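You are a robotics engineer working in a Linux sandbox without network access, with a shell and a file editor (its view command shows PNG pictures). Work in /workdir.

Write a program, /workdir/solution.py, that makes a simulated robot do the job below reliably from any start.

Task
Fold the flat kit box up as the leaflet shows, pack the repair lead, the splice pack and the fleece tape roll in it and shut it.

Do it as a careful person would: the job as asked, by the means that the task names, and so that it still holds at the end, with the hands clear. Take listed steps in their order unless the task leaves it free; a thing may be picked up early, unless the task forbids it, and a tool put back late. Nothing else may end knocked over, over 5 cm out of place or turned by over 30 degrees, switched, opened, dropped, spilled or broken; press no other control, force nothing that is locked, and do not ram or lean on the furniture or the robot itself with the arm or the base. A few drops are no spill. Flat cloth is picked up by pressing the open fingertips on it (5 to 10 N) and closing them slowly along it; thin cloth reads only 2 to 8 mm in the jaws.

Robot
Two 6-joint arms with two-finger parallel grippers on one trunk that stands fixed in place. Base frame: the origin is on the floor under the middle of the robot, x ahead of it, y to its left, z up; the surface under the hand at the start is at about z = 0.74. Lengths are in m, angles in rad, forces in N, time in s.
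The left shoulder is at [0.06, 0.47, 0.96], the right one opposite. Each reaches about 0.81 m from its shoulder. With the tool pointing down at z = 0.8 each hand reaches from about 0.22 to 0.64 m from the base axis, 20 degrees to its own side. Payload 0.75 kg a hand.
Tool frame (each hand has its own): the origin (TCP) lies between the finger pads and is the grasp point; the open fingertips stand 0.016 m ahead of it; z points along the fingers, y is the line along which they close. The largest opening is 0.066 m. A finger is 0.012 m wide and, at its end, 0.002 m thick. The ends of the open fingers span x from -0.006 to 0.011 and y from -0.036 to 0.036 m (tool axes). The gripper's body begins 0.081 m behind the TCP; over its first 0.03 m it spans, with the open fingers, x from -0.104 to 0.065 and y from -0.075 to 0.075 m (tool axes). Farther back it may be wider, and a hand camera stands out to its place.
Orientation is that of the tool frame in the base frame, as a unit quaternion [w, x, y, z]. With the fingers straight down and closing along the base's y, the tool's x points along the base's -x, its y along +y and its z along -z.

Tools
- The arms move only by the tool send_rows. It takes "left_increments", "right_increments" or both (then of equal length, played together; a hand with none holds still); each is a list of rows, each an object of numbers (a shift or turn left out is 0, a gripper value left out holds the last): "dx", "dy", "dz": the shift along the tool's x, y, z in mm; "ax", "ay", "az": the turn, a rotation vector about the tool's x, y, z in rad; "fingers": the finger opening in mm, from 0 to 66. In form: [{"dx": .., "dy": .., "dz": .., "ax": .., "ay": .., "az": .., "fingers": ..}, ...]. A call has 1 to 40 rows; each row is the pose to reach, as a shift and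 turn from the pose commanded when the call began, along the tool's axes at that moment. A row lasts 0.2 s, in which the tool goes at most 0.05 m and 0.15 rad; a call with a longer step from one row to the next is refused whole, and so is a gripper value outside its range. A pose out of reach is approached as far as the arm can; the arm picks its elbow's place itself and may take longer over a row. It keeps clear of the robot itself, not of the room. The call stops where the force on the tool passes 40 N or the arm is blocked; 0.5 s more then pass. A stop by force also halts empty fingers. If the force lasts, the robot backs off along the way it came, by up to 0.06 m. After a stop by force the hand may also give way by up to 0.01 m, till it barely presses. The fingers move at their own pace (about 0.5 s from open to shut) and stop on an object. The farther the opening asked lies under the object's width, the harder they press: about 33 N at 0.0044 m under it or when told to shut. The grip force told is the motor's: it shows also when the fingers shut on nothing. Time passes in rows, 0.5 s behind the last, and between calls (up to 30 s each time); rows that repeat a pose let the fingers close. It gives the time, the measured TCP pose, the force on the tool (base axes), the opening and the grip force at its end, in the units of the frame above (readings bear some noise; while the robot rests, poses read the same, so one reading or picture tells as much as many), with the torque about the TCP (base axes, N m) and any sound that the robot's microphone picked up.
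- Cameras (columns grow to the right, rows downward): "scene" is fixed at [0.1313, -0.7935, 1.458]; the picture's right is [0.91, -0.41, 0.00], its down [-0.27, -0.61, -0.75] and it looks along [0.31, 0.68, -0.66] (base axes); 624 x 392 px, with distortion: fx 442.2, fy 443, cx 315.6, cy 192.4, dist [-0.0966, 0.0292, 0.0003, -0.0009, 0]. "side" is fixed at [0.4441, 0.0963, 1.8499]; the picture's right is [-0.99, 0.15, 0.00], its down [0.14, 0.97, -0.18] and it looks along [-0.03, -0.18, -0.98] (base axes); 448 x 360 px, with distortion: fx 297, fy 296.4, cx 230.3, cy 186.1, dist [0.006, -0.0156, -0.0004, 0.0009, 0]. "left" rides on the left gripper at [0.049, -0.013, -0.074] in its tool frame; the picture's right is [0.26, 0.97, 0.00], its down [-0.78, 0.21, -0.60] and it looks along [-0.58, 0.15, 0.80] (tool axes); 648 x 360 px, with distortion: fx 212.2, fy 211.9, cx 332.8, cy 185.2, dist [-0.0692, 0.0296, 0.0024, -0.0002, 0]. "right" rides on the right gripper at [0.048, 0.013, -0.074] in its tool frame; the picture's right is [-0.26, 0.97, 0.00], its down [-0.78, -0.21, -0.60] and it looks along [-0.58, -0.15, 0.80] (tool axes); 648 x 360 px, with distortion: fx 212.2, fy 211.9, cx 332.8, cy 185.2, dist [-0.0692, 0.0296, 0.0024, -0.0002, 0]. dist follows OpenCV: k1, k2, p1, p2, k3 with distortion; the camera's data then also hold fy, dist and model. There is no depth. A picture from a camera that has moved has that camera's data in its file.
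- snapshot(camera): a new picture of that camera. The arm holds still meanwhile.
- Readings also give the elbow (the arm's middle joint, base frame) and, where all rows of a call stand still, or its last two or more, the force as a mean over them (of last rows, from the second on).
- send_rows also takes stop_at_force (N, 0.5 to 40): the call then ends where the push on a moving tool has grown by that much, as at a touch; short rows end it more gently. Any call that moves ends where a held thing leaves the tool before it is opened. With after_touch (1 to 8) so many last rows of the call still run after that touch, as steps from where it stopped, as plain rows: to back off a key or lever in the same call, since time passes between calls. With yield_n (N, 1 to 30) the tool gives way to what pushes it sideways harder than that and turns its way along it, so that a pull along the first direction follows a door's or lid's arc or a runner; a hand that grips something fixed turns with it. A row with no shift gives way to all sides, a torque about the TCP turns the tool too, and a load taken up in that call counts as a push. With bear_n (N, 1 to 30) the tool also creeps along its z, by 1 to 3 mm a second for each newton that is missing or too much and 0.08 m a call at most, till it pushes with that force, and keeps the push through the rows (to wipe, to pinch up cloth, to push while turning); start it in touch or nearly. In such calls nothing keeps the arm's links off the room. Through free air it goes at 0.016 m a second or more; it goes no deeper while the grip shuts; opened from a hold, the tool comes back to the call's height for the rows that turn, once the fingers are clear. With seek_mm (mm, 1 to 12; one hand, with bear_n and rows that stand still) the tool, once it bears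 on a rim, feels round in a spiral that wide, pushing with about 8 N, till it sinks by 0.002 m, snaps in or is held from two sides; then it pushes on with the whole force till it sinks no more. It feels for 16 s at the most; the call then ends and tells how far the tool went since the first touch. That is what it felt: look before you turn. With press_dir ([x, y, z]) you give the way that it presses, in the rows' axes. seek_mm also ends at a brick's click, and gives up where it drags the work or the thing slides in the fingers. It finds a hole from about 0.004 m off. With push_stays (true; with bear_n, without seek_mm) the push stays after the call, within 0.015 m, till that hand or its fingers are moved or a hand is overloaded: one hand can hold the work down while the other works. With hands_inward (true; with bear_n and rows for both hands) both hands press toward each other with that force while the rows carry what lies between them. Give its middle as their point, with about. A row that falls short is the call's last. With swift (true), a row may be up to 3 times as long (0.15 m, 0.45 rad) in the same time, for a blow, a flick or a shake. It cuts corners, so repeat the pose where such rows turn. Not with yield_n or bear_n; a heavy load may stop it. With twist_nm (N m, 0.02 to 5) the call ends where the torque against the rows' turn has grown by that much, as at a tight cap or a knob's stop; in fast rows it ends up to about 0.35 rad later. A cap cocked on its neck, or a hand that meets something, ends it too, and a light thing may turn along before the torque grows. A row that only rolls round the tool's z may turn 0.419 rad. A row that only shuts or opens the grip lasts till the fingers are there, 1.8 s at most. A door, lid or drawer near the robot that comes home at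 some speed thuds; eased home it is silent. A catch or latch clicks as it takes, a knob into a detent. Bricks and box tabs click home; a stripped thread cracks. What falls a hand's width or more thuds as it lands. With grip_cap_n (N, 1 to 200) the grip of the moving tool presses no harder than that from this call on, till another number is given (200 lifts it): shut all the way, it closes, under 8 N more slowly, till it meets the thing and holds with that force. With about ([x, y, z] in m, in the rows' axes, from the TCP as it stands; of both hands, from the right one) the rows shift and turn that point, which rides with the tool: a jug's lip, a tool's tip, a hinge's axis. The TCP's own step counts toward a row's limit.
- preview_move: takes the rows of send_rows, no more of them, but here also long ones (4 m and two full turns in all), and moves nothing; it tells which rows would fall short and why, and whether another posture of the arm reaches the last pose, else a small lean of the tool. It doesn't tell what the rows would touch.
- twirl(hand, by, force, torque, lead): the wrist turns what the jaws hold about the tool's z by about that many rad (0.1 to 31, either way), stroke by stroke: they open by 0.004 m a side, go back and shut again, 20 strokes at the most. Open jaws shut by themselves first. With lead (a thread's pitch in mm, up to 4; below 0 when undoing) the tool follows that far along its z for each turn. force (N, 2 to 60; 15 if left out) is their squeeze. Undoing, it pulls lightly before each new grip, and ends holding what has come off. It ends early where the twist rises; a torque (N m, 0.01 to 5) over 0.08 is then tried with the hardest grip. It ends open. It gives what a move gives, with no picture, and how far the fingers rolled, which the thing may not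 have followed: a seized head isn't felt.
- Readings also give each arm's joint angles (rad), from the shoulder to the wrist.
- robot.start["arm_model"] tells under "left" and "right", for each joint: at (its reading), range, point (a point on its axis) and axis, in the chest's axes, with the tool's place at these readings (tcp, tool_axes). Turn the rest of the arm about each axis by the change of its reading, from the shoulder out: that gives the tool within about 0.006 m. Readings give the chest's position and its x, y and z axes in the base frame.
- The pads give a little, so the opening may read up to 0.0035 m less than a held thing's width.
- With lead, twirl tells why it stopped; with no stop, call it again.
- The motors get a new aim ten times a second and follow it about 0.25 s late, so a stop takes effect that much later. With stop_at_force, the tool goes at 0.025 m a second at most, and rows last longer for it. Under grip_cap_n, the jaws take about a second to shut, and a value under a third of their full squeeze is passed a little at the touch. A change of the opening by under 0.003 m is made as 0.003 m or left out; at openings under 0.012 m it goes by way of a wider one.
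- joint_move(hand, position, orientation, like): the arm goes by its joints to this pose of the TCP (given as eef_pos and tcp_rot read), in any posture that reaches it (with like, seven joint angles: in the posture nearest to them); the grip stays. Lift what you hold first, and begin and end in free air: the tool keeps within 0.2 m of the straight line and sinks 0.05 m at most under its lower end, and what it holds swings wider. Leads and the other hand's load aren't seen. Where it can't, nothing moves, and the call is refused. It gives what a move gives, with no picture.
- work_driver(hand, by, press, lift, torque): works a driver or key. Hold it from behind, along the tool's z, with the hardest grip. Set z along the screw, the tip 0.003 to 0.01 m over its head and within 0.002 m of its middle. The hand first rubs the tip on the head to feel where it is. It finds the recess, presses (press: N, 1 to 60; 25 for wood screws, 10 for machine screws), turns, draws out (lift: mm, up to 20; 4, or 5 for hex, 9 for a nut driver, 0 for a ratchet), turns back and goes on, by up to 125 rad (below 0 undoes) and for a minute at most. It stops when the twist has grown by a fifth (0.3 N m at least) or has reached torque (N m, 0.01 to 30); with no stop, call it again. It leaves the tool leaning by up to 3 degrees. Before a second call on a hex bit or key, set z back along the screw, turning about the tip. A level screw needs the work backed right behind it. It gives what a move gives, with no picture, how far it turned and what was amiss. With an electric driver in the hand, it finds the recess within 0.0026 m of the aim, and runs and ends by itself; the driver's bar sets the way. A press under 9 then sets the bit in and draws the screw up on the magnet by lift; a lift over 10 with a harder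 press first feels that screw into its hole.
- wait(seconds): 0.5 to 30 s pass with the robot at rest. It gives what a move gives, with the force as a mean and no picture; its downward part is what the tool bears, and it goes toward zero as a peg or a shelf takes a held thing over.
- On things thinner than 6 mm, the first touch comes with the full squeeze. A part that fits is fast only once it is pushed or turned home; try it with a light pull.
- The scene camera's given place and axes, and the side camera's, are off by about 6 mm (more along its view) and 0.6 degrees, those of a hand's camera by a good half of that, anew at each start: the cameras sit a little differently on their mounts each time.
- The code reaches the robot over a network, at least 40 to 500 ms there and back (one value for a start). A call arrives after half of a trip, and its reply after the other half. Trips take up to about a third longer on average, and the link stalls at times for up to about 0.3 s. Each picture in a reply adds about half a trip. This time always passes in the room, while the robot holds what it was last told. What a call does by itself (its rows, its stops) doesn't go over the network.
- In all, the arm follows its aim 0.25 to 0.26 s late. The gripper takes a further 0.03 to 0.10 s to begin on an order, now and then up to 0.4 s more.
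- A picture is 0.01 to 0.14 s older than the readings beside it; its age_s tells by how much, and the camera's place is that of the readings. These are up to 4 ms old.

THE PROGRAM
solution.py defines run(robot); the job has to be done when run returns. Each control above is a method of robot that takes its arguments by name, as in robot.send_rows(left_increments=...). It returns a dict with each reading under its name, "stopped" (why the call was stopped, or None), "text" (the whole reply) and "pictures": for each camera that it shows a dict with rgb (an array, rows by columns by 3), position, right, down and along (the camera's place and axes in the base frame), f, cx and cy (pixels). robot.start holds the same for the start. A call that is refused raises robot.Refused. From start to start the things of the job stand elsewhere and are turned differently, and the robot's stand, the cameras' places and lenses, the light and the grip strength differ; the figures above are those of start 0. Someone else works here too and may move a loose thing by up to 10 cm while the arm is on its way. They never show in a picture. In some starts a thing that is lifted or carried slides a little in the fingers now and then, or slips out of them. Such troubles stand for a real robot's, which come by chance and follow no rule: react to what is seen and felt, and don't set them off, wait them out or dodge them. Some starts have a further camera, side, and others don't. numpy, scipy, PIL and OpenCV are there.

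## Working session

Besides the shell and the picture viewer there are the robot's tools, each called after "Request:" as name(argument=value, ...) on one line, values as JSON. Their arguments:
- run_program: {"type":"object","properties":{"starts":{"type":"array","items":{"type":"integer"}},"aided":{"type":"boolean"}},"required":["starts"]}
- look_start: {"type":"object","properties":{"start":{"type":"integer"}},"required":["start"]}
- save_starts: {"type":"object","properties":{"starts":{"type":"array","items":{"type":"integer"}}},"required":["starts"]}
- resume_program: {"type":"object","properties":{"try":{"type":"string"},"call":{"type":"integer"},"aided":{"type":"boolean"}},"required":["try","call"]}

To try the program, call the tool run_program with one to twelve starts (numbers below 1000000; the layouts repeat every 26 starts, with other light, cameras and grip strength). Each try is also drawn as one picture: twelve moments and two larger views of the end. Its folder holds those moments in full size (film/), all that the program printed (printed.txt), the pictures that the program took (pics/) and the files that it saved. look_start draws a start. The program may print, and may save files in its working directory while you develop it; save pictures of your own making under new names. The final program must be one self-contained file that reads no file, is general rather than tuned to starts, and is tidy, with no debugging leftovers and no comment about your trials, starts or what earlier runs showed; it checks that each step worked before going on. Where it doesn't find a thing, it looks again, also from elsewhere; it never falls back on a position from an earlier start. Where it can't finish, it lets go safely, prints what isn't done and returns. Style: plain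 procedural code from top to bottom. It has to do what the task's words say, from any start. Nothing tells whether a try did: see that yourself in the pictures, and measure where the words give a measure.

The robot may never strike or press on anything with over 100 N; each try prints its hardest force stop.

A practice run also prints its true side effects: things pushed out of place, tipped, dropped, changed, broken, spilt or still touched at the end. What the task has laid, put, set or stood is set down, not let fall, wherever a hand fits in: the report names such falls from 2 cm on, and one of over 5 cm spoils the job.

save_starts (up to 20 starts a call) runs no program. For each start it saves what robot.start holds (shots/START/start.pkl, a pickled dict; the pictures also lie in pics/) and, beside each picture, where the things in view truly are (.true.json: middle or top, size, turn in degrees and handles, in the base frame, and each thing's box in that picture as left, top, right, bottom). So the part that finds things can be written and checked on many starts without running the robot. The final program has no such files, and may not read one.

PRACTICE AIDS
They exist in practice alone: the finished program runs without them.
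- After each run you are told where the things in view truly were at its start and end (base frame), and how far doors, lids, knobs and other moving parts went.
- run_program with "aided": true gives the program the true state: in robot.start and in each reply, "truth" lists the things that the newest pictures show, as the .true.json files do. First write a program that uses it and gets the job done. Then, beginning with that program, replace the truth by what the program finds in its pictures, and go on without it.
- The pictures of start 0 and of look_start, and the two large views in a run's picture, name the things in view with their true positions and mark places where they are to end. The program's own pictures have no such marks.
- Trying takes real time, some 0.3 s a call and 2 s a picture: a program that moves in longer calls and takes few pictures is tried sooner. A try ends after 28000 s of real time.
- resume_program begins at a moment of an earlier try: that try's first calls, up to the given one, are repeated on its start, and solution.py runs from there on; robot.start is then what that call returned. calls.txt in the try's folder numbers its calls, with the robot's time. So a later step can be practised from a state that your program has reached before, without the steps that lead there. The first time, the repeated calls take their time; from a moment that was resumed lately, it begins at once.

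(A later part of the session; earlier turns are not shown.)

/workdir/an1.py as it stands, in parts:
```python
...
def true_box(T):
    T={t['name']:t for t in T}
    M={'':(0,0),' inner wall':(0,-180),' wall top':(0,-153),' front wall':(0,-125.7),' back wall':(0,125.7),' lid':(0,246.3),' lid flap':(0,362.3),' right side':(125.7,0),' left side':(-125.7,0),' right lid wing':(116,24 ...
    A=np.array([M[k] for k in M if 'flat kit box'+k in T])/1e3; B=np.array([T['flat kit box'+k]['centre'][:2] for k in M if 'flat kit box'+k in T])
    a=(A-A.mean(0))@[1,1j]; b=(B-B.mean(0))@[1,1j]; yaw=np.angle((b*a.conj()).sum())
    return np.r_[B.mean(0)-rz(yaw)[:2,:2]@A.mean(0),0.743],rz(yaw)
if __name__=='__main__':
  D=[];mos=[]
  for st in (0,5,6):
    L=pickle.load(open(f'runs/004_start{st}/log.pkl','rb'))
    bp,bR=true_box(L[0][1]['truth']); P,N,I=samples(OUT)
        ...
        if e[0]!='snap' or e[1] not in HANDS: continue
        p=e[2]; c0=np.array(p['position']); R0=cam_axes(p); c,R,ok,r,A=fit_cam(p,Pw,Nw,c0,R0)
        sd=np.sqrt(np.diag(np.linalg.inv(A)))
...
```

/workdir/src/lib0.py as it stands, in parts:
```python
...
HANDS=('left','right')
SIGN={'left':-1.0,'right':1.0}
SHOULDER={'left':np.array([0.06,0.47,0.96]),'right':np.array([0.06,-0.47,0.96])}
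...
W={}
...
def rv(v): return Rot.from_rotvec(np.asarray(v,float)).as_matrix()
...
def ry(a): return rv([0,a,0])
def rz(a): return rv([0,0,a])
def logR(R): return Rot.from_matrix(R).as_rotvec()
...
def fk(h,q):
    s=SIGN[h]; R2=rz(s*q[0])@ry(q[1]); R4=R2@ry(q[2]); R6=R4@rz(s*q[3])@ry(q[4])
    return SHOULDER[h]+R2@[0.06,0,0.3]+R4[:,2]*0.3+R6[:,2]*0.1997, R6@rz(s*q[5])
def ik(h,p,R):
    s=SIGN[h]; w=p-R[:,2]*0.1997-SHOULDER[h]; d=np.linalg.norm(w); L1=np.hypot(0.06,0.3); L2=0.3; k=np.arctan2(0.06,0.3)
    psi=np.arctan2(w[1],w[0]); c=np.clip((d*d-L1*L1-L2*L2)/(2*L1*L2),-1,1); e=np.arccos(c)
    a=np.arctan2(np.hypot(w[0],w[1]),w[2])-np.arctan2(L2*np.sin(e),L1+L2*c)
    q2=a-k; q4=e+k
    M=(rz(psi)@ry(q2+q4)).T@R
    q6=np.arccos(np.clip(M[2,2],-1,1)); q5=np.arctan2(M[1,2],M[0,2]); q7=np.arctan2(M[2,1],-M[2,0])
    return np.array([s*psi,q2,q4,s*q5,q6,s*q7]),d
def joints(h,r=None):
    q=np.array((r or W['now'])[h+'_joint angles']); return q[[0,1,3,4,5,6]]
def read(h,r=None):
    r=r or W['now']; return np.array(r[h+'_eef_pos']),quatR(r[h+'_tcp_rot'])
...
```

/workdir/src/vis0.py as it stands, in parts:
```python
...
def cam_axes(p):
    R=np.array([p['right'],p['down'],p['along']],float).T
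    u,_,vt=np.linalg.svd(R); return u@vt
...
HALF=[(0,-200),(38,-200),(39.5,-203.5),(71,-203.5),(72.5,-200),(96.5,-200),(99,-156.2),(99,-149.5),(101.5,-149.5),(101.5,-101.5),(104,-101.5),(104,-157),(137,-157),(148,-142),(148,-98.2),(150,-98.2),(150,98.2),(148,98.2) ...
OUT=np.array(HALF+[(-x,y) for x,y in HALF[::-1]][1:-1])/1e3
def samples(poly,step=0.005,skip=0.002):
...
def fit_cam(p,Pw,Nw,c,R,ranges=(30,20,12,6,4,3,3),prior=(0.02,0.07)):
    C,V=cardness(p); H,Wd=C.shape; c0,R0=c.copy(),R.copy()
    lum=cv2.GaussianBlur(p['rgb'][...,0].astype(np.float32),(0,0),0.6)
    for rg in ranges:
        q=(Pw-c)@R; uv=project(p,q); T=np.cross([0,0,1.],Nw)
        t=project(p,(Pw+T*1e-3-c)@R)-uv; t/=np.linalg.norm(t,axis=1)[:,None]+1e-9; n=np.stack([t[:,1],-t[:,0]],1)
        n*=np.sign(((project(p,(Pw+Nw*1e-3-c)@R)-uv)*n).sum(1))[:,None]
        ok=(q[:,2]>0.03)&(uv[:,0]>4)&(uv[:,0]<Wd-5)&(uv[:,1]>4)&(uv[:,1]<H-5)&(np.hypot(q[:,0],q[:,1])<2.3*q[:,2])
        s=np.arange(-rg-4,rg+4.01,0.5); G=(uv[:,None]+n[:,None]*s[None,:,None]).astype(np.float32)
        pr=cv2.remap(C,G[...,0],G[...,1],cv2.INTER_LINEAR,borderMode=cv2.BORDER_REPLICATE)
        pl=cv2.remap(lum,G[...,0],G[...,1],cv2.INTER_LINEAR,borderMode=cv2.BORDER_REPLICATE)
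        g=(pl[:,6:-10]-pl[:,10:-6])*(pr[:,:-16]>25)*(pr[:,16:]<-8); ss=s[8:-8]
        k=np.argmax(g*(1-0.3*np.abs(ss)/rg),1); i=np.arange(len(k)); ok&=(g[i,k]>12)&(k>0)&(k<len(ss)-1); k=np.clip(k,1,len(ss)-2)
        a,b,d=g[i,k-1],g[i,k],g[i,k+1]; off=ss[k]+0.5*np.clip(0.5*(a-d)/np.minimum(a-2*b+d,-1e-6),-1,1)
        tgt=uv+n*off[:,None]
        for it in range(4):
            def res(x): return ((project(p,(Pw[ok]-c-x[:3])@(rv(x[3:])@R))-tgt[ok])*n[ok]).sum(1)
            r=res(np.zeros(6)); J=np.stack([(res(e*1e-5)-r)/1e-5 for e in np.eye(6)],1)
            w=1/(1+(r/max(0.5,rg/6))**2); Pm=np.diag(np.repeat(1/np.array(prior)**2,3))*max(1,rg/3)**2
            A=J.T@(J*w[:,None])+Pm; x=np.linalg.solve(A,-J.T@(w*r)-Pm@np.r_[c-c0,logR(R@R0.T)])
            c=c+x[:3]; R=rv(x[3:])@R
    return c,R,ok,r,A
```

```bash
cd /workdir; cat > an2.py <<'E'
exec(open('src/lib0.py').read()); exec(open('src/vis0.py').read())
m=cv2.imread('v/mos.png')[:,:]
m=cv2.resize(m,None,fx=2,fy=2,interpolation=cv2.INTER_CUBIC)
pts=np.stack([(OUT[:,0]*1e3+160)/.2+.5,(400-OUT[:,1]*1e3)/.2+.5],1)
cv2.polylines(m,[np.round(pts*16).astype(np.int32)],True,(0,0,255),1,cv2.LINE_AA,4)
a=m[:1550,750:]; b=m[1550:,750:]
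cv2.imwrite('v/a.jpg',np.hstack([a,b]))
E
python3 an2.py
cat > an3.py <<'E'
exec(open('src/lib0.py').read())
from scipy.optimize import least_squares
np.set_printoptions(suppress=True,linewidth=200,precision=2)
D=pickle.load(open('v/D.pkl','rb'))
def frames(h,q):
    s=SIGN[h]; R1=rz(s*q[0]); R2=R1@ry(q[1]); R4=R2@ry(q[2]); R5=R4@rz(s*q[3]); R6=R5@ry(q[4])
    S=SHOULDER[h]; E=S+R2@[0.06,0,0.3]; Wr=E+R4[:,2]*0.3
    return [S,S,E,Wr,Wr,Wr],[R1[:,2]*s,R1[:,1],R1[:,1],R4[:,2]*s,R5[:,1],R6[:,2]*s]
for st in (0,5,6):
  for h in HANDS:
    print(st,h)
    for d in D:
        if d[0]!=st or d[1]!=h or d[9]<90 or d[10]>0.4: continue
        _,_,q,(p,R),c0,R0,c,Rc,A,_,_=d
        P,Ax=frames(h,q); J=np.array([np.r_[np.cross(a,c0-pp),a] for pp,a in zip(P,Ax)]).T
        dq=np.linalg.solve(J,np.r_[c-c0,logR(Rc@R0.T)])
        dR=Rc@R0.T
        if st<6: print('  ',q,np.degrees(dq),'tool rot',np.degrees(R.T@logR(dR)),'tcp',(c+dR@(p-c0)-p)*1e3)
E
python3 an3.py
```

```text
0 left
   [ 0.54  0.33  1.7   0.27  1.04 -0.78] [ 1.19 -0.98  0.6  -2.94 -1.48  1.21] tool rot [-2.82  0.57  1.54] tcp [ 0.71 -0.37  2.76]
   [ 1.08  0.65  1.35 -0.09  1.02  0.02] [ 1.57 -0.54 -0.05 -2.48 -1.18  1.52] tool rot [-1.91 -1.94  1.29] tcp [-3.63 -8.91  6.34]
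   [ 0.56  0.38  1.71  0.16  0.56 -1.18] [ 1.23 -0.88  0.21 -3.66 -1.21  1.84] tool rot [-2.06  0.55  2.4 ] tcp [ 0.22 -4.65  7.63]
   [ 0.66  0.93  0.95  0.31  1.46 -0.75] [ 1.12 -0.68  0.69 -2.72 -1.82  0.97] tool rot [-3.15  0.92  0.38] tcp [ 1.38 -2.37 -0.71]
   [ 0.53  0.65  1.47  0.39  1.3  -1.36] [ 1.16 -0.24 -0.15 -3.04 -1.63  1.17] tool rot [-2.25  2.83  0.83] tcp [ 3.57 -0.69 -2.5 ]
   [ 0.79  0.82  1.03 -0.14  1.1  -0.97] [ 1.16 -0.55  0.   -2.9  -1.35  1.05] tool rot [-3.05  0.83  1.33] tcp [ 2.35 -6.94  7.66]
   [ 1.06  0.47  1.85 -0.56  0.47 -0.23] [ 1.28 -0.99  0.24 -1.79 -0.97  0.4 ] tool rot [-1.32 -1.86  2.15] tcp [-6.06 -9.95  9.13]
   [ 0.87  0.43  1.76 -0.57  0.79  0.16] [ 1.64 -1.14  0.42 -2.02 -0.73  0.85] tool rot [-1.21 -2.28  1.77] tcp [ -4.37 -10.82   9.6 ]
   [ 0.51  0.05  2.15  0.43  0.79 -0.96] [ 1.43 -1.13  0.84 -3.15 -1.95  1.57] tool rot [-2.56  0.65  2.07] tcp [-0.7   0.61  0.99]
   [ 0.65  0.55  1.82  0.94  0.67 -1.48] [ 1.23 -0.43  0.55 -2.77 -2.2   1.11] tool rot [-1.61  1.8   2.  ] tcp [-2.83 -0.09 -3.31]
   [ 0.71  0.72  1.04  0.27  0.97 -0.85] [ 0.73 -0.74  0.71 -2.41 -1.53  0.46] tool rot [-2.16  0.36  1.56] tcp [ 0.97 -1.44  3.61]
   [ 0.7   0.47  1.86  0.17  0.72 -0.71] [ 1.36 -0.9   0.58 -2.78 -1.53  1.43] tool rot [-2.35 -0.19  2.05] tcp [-0.19 -4.04  4.01]
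   [ 1.05  0.43  1.7  -0.09  0.57 -0.06] [ 1.48 -0.8   0.5  -2.66 -1.49  1.35] tool rot [-0.93 -1.84  2.22] tcp [-6.1  -7.39  6.84]
   [ 0.46  0.49  1.56  0.58  0.95 -0.99] [ 1.01 -0.8   0.86 -2.88 -1.78  0.87] tool rot [-2.3   1.24  1.67] tcp [-1.2   0.62 -1.15]
   [ 0.63  0.05  2.24  0.32  0.65 -1.28] [ 1.58 -0.8  -0.08 -3.61 -1.27  2.32] tool rot [-2.15  1.16  2.23] tcp [ 2.15 -2.96  4.15]
   [ 1.24  0.59  1.35 -0.49  1.14 -0.01] [ 1.59 -0.21 -0.93 -2.31 -0.34  1.12] tool rot [-2.31 -2.03  0.78] tcp [ -4.67 -11.76  10.  ]
0 right
   [ 0.56  0.38  1.9   0.15  0.76 -1.48] [ 0.38 -1.76  2.3  -0.74 -3.62  0.77] tool rot [ 3.08  0.23 -0.08] tcp [ 0.68 -0.04  3.89]
   [ 0.76  0.56  1.44  0.05  0.71 -0.02] [ 2.27 -2.28  3.75 -3.62 -4.77  5.3 ] tool rot [ 1.54 -3.17  0.54] tcp [-10.98   8.29   5.82]
   [ 0.79  0.4   1.82 -0.11  0.89 -0.43] [ 1.49 -2.46  3.61 -1.18 -4.58  2.7 ] tool rot [ 2.21 -2.9   0.38] tcp [-7.63  4.74  3.27]
   [ 0.81  0.57  1.36  0.56  1.17 -0.53] [ 0.69 -2.75  4.17 -0.47 -4.52  0.68] tool rot [ 2.14 -2.18  0.59] tcp [-3.66 -1.52  1.89]
   [ 0.47  0.91  0.82  0.4   1.67 -0.6 ] [ 0.53 -4.59  8.21 -1.12 -6.67  0.17] tool rot [ 2.69 -1.95  1.2 ] tcp [-4.17  0.27 -0.84]
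   [ 0.81  0.3   2.    0.63  0.61 -0.52] [ 1.52 -2.29  3.45 -0.03 -4.92  1.04] tool rot [ 1.99 -2.69  0.05] tcp [-5.97 -1.8   2.2 ]
   [ 0.77  0.78  0.9   0.36  1.4  -0.67] [ 0.4  -3.68  6.25 -0.44 -5.54  0.25] tool rot [ 2.32 -1.99  0.7 ] tcp [-2.47 -0.61  2.8 ]
   [ 0.7   0.4   1.67  0.19  1.34 -1.09] [ 0.79 -2.27  2.87 -0.92 -4.07  1.38] tool rot [ 3.48 -0.52  0.54] tcp [-1.57  0.76  0.35]
   [ 0.87  0.36  1.64 -0.    1.14 -1.09] [ 0.48 -2.35  2.6  -0.56 -3.42  1.04] tool rot [ 3.04 -1.03  0.34] tcp [-1.57  1.09  5.62]
   [ 0.6   0.67  1.28  0.57  0.97 -0.5 ] [ 0.21 -3.29  6.07  0.66 -5.55 -1.34] tool rot [ 1.73 -2.59  0.09] tcp [-4.41 -5.75  0.91]
   [ 0.79  0.26  2.02  0.39  0.59 -1.13] [ 0.62 -2.39  3.14 -0.37 -3.94  0.86] tool rot [ 2.92 -1.02  0.13] tcp [-2.78 -3.56  4.8 ]
   [ 0.87  0.79  1.09  0.11  0.91 -0.41] [ 1.4  -3.67  6.34 -1.79 -6.11  2.72] tool rot [ 2.35 -2.59  0.53] tcp [-9.51  2.14  6.67]
5 left
   [ 0.54  0.33  1.7   0.27  1.03 -0.78] [ 1.27 -1.39  1.26 -1.79 -1.9   2.83] tool rot [-2.24 -0.22 -0.66] tcp [-2.59 -2.76  3.53]
   [ 1.07  0.65  1.34 -0.09  1.02  0.01] [ 1.45 -0.69  0.61 -1.66 -1.39  3.04] tool rot [-1.24 -1.59 -0.75] tcp [-6.04 -7.06  4.14]
   [ 0.56  0.38  1.71  0.14  0.57 -1.16] [ 1.03 -1.49  2.41 -1.95 -3.24  2.49] tool rot [-2.29 -0.24 -0.01] tcp [-4.44 -2.34  3.35]
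   [ 0.65  0.94  0.94  0.31  1.46 -0.75] [ 0.88 -2.15  3.44 -1.52 -3.34  1.76] tool rot [-2.53 -0.18 -1.15] tcp [-2.49 -1.46  1.06]
   [ 0.53  0.65  1.46  0.38  1.31 -1.36] [ 0.83 -1.58  2.1  -1.54 -2.75  1.99] tool rot [-2.33  1.33 -1.03] tcp [-1.62  0.28  0.05]
   [ 0.79  0.83  1.03 -0.14  1.1  -0.96] [ 0.96 -1.22  2.46 -1.52 -3.38  2.16] tool rot [-2.52 -0.42 -0.38] tcp [-2.25 -6.14  1.39]
   [ 1.06  0.47  1.86 -0.59  0.46 -0.21] [ 1.8  -0.82  1.18 -3.05 -1.29  4.58] tool rot [-1.11 -1.51 -0.17] tcp [-11.16  -7.66   3.81]
   [ 0.87  0.43  1.75 -0.56  0.79  0.16] [ 2.04 -1.2   2.39 -3.49 -2.41  4.88] tool rot [-1.47 -2.56 -0.14] tcp [-9.39 -8.62  2.19]
   [ 0.51  0.06  2.14  0.42  0.79 -0.96] [ 1.67 -1.8   1.33 -2.34 -2.08  3.78] tool rot [-2.38 -0.01 -0.43] tcp [-3.7  -1.42  3.57]
   [ 0.65  0.56  1.81  0.93  0.67 -1.47] [ 1.07 -1.33  1.88 -1.27 -2.89  1.97] tool rot [-2.08  1.07 -0.37] tcp [-4.13  2.05 -0.4 ]
   [ 0.72  0.73  1.03  0.27  0.97 -0.84] [ 1.14 -1.68  2.69 -1.97 -3.09  2.13] tool rot [-2.25 -0.22 -0.21] tcp [-4.15 -3.43  3.27]
   [ 0.7   0.46  1.87  0.17  0.72 -0.71] [ 1.44 -1.31  1.43 -1.86 -2.1   3.18] tool rot [-2.03 -0.64 -0.36] tcp [-3.74 -4.13  3.92]
   [ 1.05  0.43  1.7  -0.08  0.58 -0.07] [ 1.66 -0.91  1.02 -2.76 -1.68  4.05] tool rot [-0.91 -1.62 -0.24] tcp [-8.31 -6.06  5.08]
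   [ 0.46  0.5   1.56  0.58  0.94 -0.99] [ 1.15 -1.98  2.28 -2.08 -2.77  2.68] tool rot [-2.58  0.35 -0.58] tcp [-4.39 -0.12  3.  ]
   [ 0.63  0.06  2.24  0.3   0.65 -1.28] [ 1.79 -1.63  1.37 -2.53 -2.2   4.06] tool rot [-2.3   0.55 -0.28] tcp [-3.46 -2.14  3.47]
   [ 1.24  0.59  1.35 -0.49  1.14 -0.01] [ 1.55 -0.49  0.47 -1.45 -1.02  2.68] tool rot [-1.31 -1.71 -0.69] tcp [-8.48 -8.    4.03]
5 right
   [ 0.56  0.38  1.9   0.16  0.76 -1.48] [-0.79  0.36 -0.27  0.24  0.87 -3.66] tool rot [-0.87 -0.01 -2.69] tcp [ 1.18 -5.04 -1.63]
   [ 0.76  0.56  1.44  0.05  0.71 -0.01] [ 0.95 -0.83  1.55 -2.23 -0.32  0.25] tool rot [ 1.08  0.46 -2.28] tcp [-7.49 -1.28 -1.2 ]
   [ 0.79  0.4   1.81 -0.1   0.9  -0.43] [-0.04 -0.26  0.62 -0.35  0.2  -2.17] tool rot [-0.    0.61 -2.38] tcp [-2.04 -3.89 -0.68]
   [ 0.81  0.56  1.37  0.57  1.17 -0.54] [ 0.13 -0.71  1.15 -0.37  0.09 -2.48] tool rot [ 0.1   0.69 -2.52] tcp [-4.09 -3.97 -0.33]
   [ 0.46  0.92  0.79  0.41  1.69 -0.61] [-0.22 -0.99  1.71 -0.03 -0.02 -2.75] tool rot [-0.36  0.42 -2.27] tcp [-3.28 -4.02  1.61]
   [ 0.81  0.29  2.    0.65  0.61 -0.54] [-0.01 -0.5   1.19  0.62 -0.11 -3.42] tool rot [-0.24  0.37 -2.66] tcp [-4.77 -3.91 -1.6 ]
   [ 0.77  0.76  0.93  0.37  1.39 -0.68] [-0.19 -0.26  0.43 -0.23  0.87 -2.63] tool rot [-0.41  0.91 -2.43] tcp [-1.43 -4.77 -0.19]
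   [ 0.7   0.4   1.66  0.2   1.35 -1.1 ] [-0.63  0.08 -0.04 -0.23  0.84 -3.18] tool rot [-0.67  0.41 -2.63] tcp [ 1.31 -5.34  0.27]
   [ 0.93  0.56  1.34  0.46  0.94 -1.1 ] [-0.61 -0.66  1.55  0.25  0.26 -3.65] tool rot [-0.63  0.51 -2.65] tcp [ 0.07 -8.47 -2.93]
   [ 1.02  0.59  1.36  0.15  0.67 -0.66] [-0.42 -0.7   1.75  0.4  -0.15 -3.42] tool rot [-0.44  0.71 -2.65] tcp [-0.64 -8.06 -3.91]
   [ 0.86  0.36  1.63  0.01  1.14 -1.09] [-0.6  -0.43  0.67 -0.22  0.38 -3.2 ] tool rot [-0.46  0.47 -2.69] tcp [ 1.04 -7.05  0.02]
   [ 0.6   0.66  1.28  0.57  0.98 -0.5 ] [ 0.83 -1.88  1.96 -1.64 -0.25 -0.84] tool rot [ 1.01  0.81 -2.43] tcp [-9.09 -1.51  4.83]
   [ 0.79  0.26  2.02  0.4   0.59 -1.13] [-0.58 -0.25  0.84  0.36  0.25 -3.64] tool rot [-0.52  0.36 -2.67] tcp [-1.36 -6.17 -2.33]
   [ 0.87  0.8   1.07  0.11  0.92 -0.42] [ 0.28 -1.43  2.45 -1.1  -0.2  -1.49] tool rot [ 0.43  1.11 -2.34] tcp [-5.47 -6.6   0.04]
6 left
6 right
```

View /workdir/v/a.jpg

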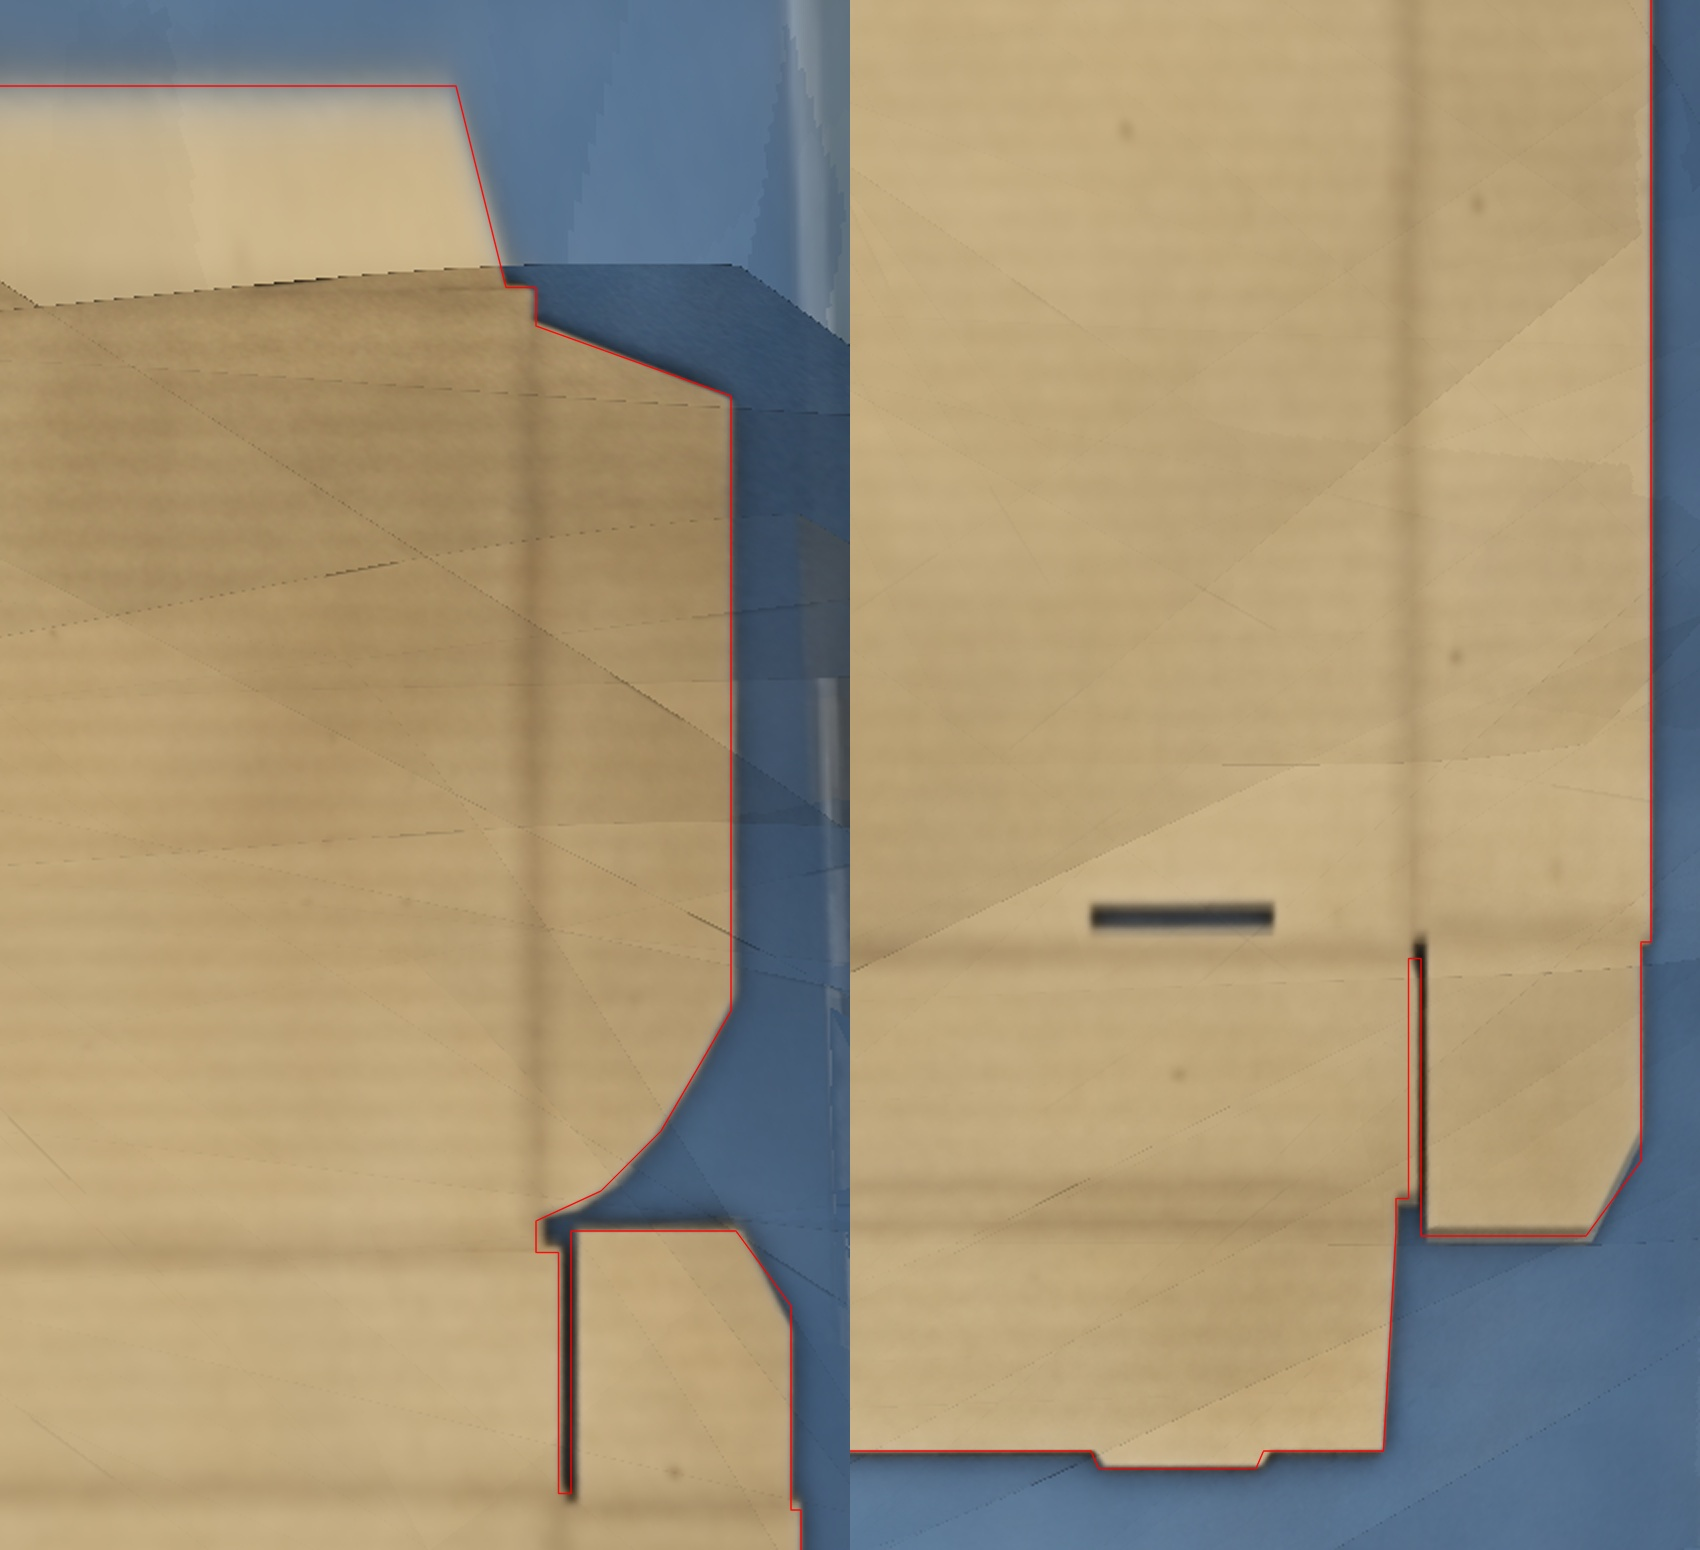

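```bash
cd /workdir; sed -i 's/return c,R,ok,r,A/W["meas"]=(tgt[ok],n[ok]); return c,R,ok,r,A/' src/vis0.py; cat > an4.py <<'E'
exec(open('an1.py').read().split("if __name__")[0])
from scipy.optimize import least_squares
np.set_printoptions(suppress=True,linewidth=200,precision=2)
def unproject(p,uv):
    K=np.array([[p['f'],0,p['cx']],[0,p['fy'],p['cy']],[0,0,1]])
    x=cv2.undistortPointsIter(uv.reshape(-1,1,2).astype(float),K,np.array(p['dist']),None,None,(3,30,1e-9)).reshape(-1,2)
    return np.c_[x,np.ones(len(x))]
def frames(h,q):
    s=SIGN[h]; R1=rz(s*q[0]); R2=R1@ry(q[1]); R4=R2@ry(q[2]); R5=R4@rz(s*q[3]); R6=R5@ry(q[4])
    S=SHOULDER[h]; E=S+R2@[0.06,0,0.3]; Wr=E+R4[:,2]*0.3
    return [S,S,E,Wr,Wr,Wr],[R1[:,2]*s,R1[:,1],R1[:,1],R4[:,2]*s,R5[:,1],R6[:,2]*s]
def grav(h,q):
    P,A=frames(h,q); p,R=fk(h,q); ms=[(1.2,(P[1]+P[2])/2,2),(1.0,(P[2]+P[3])/2,3),(0.4,P[3],3),(1.0,P[3]+R[:,2]*0.08,6)]
    return np.array([sum(np.cross(c-P[j],[0,0,-9.81*m])@A[j] for m,c,k in ms if j<k) for j in range(6)])
obs=[];B={}
for st in (0,5,6):
    L=pickle.load(open(f'runs/004_start{st}/log.pkl','rb'))
    bp,bR=true_box(L[0][1]['truth']); P,N,I=samples(OUT); B[st]=(bp,bR)
    Pw=np.c_[P,0*P[:,0]]@bR.T+bp; Nw=np.c_[N,0*P[:,0]]@bR.T
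    for e in L:
        if e[0]=='move': last=e
        if e[0]!='snap' or e[1] not in HANDS: continue
        p=e[2]; c0=np.array(p['position']); R0=cam_axes(p); c,R,ok,r,A=fit_cam(p,Pw,Nw,c0,R0)
        if ok.sum()<60 or np.median(abs(r))>0.4: continue
        tgt,n=W['meas']; ray=unproject(p,tgt); h=e[1]; q=joints(h,e[3])
        d=ray@R.T; X=c+d*((0.743-c[2])/d[:,2])[:,None]; d2=unproject(p,tgt+n)@R.T; X2=c+d2*((0.743-c[2])/d2[:,2])[:,None]
        w=1/np.abs(((X2-X)*Nw[ok]).sum(1))
        qc,_=ik(h,*last[1][h])
        obs.append(dict(st=st,h=h,q=q,c0=c0,R0=R0,ray=ray,I=I[ok],w=w,fr=frames(h,q),g=grav(h,q),tcp=read(h,e[3]),fric=np.tanh((qc-q+np.array([0,.008,0,0,0,0]))/0.005),A=A,c=c,R=R))
keys=sorted({(o['st'],o['h']) for o in obs}); nH=len(HALF)
def build(x,mode):
    Hf=np.array(HALF,float)+x[:2*nH].reshape(-1,2); Hf[0]=(0,Hf[1,1]); Hf[-1]=(0,Hf[-2,1])
    return np.vstack([Hf,(Hf[::-1]*[-1,1])[1:-1]])/1e3
NP=24
def pose(o,y):
    P,Ax=o['fr']; dq=y[:6]+y[12:18]*o['g']+y[18:24]*o['fric']; c=o['c0']+o['R0']@y[6:9]; R=o['R0']@rv(y[9:12]); t=o['tcp'][0]
    for j in range(5,-1,-1):
        Q=rv(Ax[j]*dq[j]); c=P[j]+Q@(c-P[j]); R=Q@R; t=P[j]+Q@(t-P[j])
    return c,R,t
def res(x,sg,sf):
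    O=build(x,0); T=np.roll(O,-1,0)-O; Nn=np.c_[T[:,1],-T[:,0]]/(np.linalg.norm(T,axis=1)[:,None]+1e-12); out=[]
    Y=x[2*nH:2*nH+NP*len(keys)].reshape(-1,NP); Z=x[2*nH+NP*len(keys):].reshape(-1,3)
    for o in obs:
        c,R,_=pose(o,Y[keys.index((o['st'],o['h']))]); z=Z[(0,5,6).index(o['st'])]; bp,bR=B[o['st']]
        d=o['ray']@R.T; X=c+d*((0.743-c[2])/d[:,2])[:,None]; X=((X-bp-[z[0],z[1],0])@(bR@rz(z[2])))[:,:2]
        out.append(((X-O[o['I']])*Nn[o['I']]).sum(1)*o['w'])
    pri=np.r_[[.05]*6,[.004]*3,[.006]*3,[sg]*6,[sf]*6]
    return np.concatenate(out+[x[:2*nH]/2,(Y/pri).ravel(),(Z/[.0003,.0003,.002]).ravel()])
for sg,sf in ((1e-6,1e-6),(0.01,1e-6),(0.01,0.005)):
    x0=np.zeros(2*nH+NP*len(keys)+9); sc=np.r_[np.ones(2*nH),np.tile(np.r_[[.05]*6,[.004]*3,[.006]*3,[sg]*6,[sf]*6],len(keys)),[.001]*9]
    x=x0
    for it in range(6):
        r=res(x,sg,sf); J=np.stack([(res(x+np.eye(len(x))[i]*sc[i]*1e-4,sg,sf)-r)/1e-4 for i in range(len(x))],1)
        w=1/(1+(r/(20,5,2,1,.7,.7)[it])**2); n=sum(len(o['I']) for o in obs); w[n:]=1
        x=x-sc*np.linalg.solve(J.T@(J*w[:,None]),J.T@(w*r))
    r=res(x,sg,sf); print(sg,sf,'median px',np.median(abs(r[:n])),np.percentile(abs(r[:n]),90))
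    Y=x[2*nH:2*nH+NP*len(keys)].reshape(-1,NP)
    for k,y in zip(keys,Y): print(k,np.degrees(y[:6]),y[6:9]*1e3,np.degrees(y[9:12]),y[12:18]*1e3,y[18:]*1e3)
print(np.round(build(x,0)[:nH]*1e3,1).tolist())
E
time python3 an4.py
```

```text
1e-06 1e-06 median px 0.19090807518134711 0.6618321809492943
(0, 'left') [ 1.19 -0.21 -0.12 -2.81 -2.02  1.32] [ 3.37 -2.07 -3.77] [ 0.33 -0.27  0.12] [ 0.  0. -0. -0. -0.  0.] [-0.  0. -0. -0.  0.  0.]
(0, 'right') [ 0.87 -0.84  1.4  -0.73 -3.88  1.5 ] [ 0.9  -2.51 -5.21] [-0.11 -0.22 -0.32] [ 0.  0.  0.  0. -0.  0.] [-0.  0. -0. -0.  0. -0.]
(5, 'left') [ 0.94 -0.04  0.18 -1.35 -2.11  1.78] [-1.82  0.42 -4.18] [0.12 0.11 0.17] [ 0.  0. -0. -0. -0.  0.] [ 0.  0.  0.  0. -0.  0.]
(5, 'right') [-0.48  0.38 -0.3  -0.09  0.69 -2.31] [ 1.32 -2.9  -4.77] [-0.02  0.12 -0.1 ] [ 0.  0.  0. -0.  0.  0.] [-0.  0. -0. -0. -0. -0.]
(6, 'left') [ 1.04 -0.06  0.11 -1.27 -1.69 -1.79] [3.77 1.41 5.62] [-0.15  0.2   0.23] [ 0.  0. -0. -0. -0.  0.] [ 0.  0. -0.  0.  0. -0.]
(6, 'right') [-0.67 -0.1   0.08  0.64  1.11 -2.74] [2.24 1.78 6.46] [ 0.01 -0.01 -0.1 ] [ 0. -0. -0.  0.  0.  0.] [ 0. -0.  0.  0. -0.  0.]
0.01 1e-06 median px 0.16977815461842194 0.635299042262944
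(0, 'left') [ 1.28 -0.45  0.13 -2.8  -2.07  1.21] [ 3.48 -2.18 -3.76] [ 0.4  -0.24  0.06] [ 0.    0.23 -0.63 -0.63  1.57  0.  ] [-0.  0. -0. -0.  0.  0.]
(0, 'right') [ 0.8  -2.46  2.74 -0.54 -3.81  1.53] [ 0.17 -3.66 -2.89] [ 0.08 -0.09 -0.29] [ 0.    1.58 -3.11 16.85  7.1   0.  ] [-0.  0. -0. -0.  0. -0.]
(5, 'left') [ 0.89 -0.74  0.87 -1.31 -2.24  1.72] [-2.    0.13 -3.66] [0.23 0.14 0.12] [ 0.    0.61 -1.2   0.92  2.77  0.  ] [ 0.  0.  0. -0. -0.  0.]
(5, 'right') [-0.41  0.38 -0.37 -0.12  0.63 -2.3 ] [ 1.26 -2.88 -4.58] [-0.    0.14 -0.12] [ 0.   -0.1   0.45 -2.24  1.11  0.  ] [ 0.  0.  0. -0. -0.  0.]
(6, 'left') [ 0.98 -0.48  0.55 -1.25 -1.76 -1.83] [3.8  1.26 5.48] [-0.1   0.21  0.21] [ 0.    0.39 -0.82  1.3   0.4   0.  ] [ 0. -0.  0. -0. -0. -0.]
(6, 'right') [-0.62  0.18  0.05  0.69  1.31 -2.73] [2.1  1.42 6.33] [-0.05 -0.01 -0.11] [ 0.   -0.24 -0.89  5.03  2.65  0.  ] [ 0. -0. -0.  0. -0.  0.]
0.01 0.005 median px 0.1572584225675812 0.5856935944483209
(0, 'left') [ 1.28 -0.42  0.24 -2.83 -2.07  1.11] [ 3.33 -2.13 -3.61] [ 0.41 -0.23 -0.02] [ 0.    0.19 -1.16 -0.31  2.89  0.  ] [-0.11  0.11 -0.33 -0.22  0.18  0.71]
(0, 'right') [ 0.76 -2.74  3.2  -0.49 -3.82  1.61] [-0.17 -3.98 -1.54] [ 0.13 -0.02 -0.33] [ 0.    1.58 -3.83 21.67  7.31  0.  ] [ 0.19  0.39 -1.01  0.13  0.25 -1.23]
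(5, 'left') [ 0.88 -0.72  0.82 -1.32 -2.22  1.72] [-1.92  0.12 -3.89] [0.2  0.14 0.12] [ 0.    0.6  -1.    0.91  2.14  0.  ] [ 0.38  0.04  0.17  0.05 -0.21  0.24]
(5, 'right') [-0.38  0.35 -0.34 -0.15  0.61 -2.28] [ 1.21 -2.87 -4.39] [ 0.02  0.13 -0.11] [ 0.   -0.11  0.39 -3.54  1.73  0.  ] [-0.12  0.15  0.12 -0.58 -0.17 -0.53]
(6, 'left') [ 0.99 -0.5   0.55 -1.25 -1.76 -1.81] [3.82 1.22 5.49] [-0.09  0.19  0.23] [ 0.    0.4  -0.76  1.23  0.66  0.  ] [ 0.24  0.05  0.13 -0.14  0.05 -0.27]
(6, 'right') [-0.65  0.29 -0.04  0.65  1.32 -2.7 ] [2.49 1.36 6.27] [-0.11  0.   -0.11] [ 0.   -0.39 -0.53  4.78  1.41  0.  ] [ 0.21 -0.26 -0.59  0.32 -0.69  0.68]
[[0.0, -201.7], [38.0, -201.7], [39.5, -204.7], [71.0, -204.7], [72.5, -201.8], [96.2, -201.6], [99.0, -156.2], [99.0, -149.5], [101.5, -149.5], [101.5, -101.5], [104.0, -101.5], [104.0, -157.2], [137.9, -157.2], [147.8, -138.1], [148.0, -98.2], [149.9, -98.2], [149.8, 98.2], [148.1, 98.2], [147.7, 136.1], [137.9, 155.6], [104.0, 155.4], [104.0, 101.5], [101.5, 101.5], [101.5, 149.7], [97.0, 149.7], [96.6, 157.1], [111.2, 162.9], [122.7, 175.1], [137.3, 200.7], [137.3, 322.4], [98.2, 338.1], [97.0, 342.7], [93.0, 343.3], [80.8, 384.7], [0.0, 384.7]]
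real	0m43.841s
user	0m46.002s
sys	0m0.176s
```

```bash
cd /workdir; cat > an5.py <<'E'
exec(open('src/lib0.py').read()); exec(open('src/vis0.py').read())
np.set_printoptions(suppress=True,linewidth=200,precision=2)
crops=[]
for s in (0,5,6,1,2,3):
    d=pickle.load(open(f'shots/{s}/start.pkl','rb')); row=[]
    for h in HANDS:
        m=d['arm_model'][h]; R=np.array(m['tool_axes']).T; p,R2=read(h,d); pic=d['pictures'][h]
        print(s,h,R2.T@(pic['position']-p)*1e3,(R2.T@cam_axes(pic)).T.round(3).ravel()*100)
        im=pic['rgb'][100:200,240:440,::-1]; im=cv2.resize(im,None,fx=3,fy=3,interpolation=cv2.INTER_CUBIC); im[::60]=(0,0,255); im[:,::60]=(0,0,255); row.append(im)
    crops.append(np.vstack(row))
cv2.imwrite('v/a.jpg',np.vstack([np.hstack(crops[:3]),np.hstack(crops[3:])]))
E
python3 an5.py
```

```text
0 left [ 48.71 -12.51 -73.32] [ 25.6  96.7  -0.1 -77.7  20.5 -59.5 -57.5  15.3  80.3]
0 right [ 47.67  13.49 -75.03] [-25.7  96.6   0.  -77.6 -20.6 -59.6 -57.6 -15.3  80.3]
5 left [ 47.86 -13.11 -73.43] [ 25.6  96.7  -0.  -77.7  20.6 -59.5 -57.5  15.3  80.3]
5 right [ 48.67  11.6  -74.85] [-25.5  96.7   0.  -77.7 -20.5 -59.5 -57.6 -15.2  80.4]
6 left [ 47.76 -12.05 -73.19] [ 25.7  96.6  -0.1 -77.6  20.6 -59.7 -57.6  15.4  80.3]
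6 right [ 47.3   12.55 -75.35] [-25.5  96.7  -0.1 -77.7 -20.5 -59.5 -57.6 -15.1  80.3]
1 left [ 47.66 -12.9  -73.63] [ 25.7  96.7  -0.1 -77.5  20.5 -59.8 -57.8  15.4  80.1]
1 right [ 48.17  11.75 -74.74] [-25.6  96.7  -0.1 -77.5 -20.6 -59.8 -57.8 -15.2  80.2]
2 left [ 49.71 -12.61 -73.11] [ 25.6  96.7   0.1 -77.5  20.6 -59.8 -57.8  15.3  80.2]
2 right [ 48.8   13.9  -75.18] [-25.6  96.7  -0.1 -77.6 -20.6 -59.6 -57.6 -15.2  80.3]
3 left [ 49.31 -12.46 -73.08] [ 25.8  96.6   0.  -77.5  20.7 -59.7 -57.7  15.4  80.2]
3 right [ 48.75  13.8  -75.18] [-25.3  96.7  -0.1 -77.6 -20.4 -59.6 -57.7 -15.   80.3]
```

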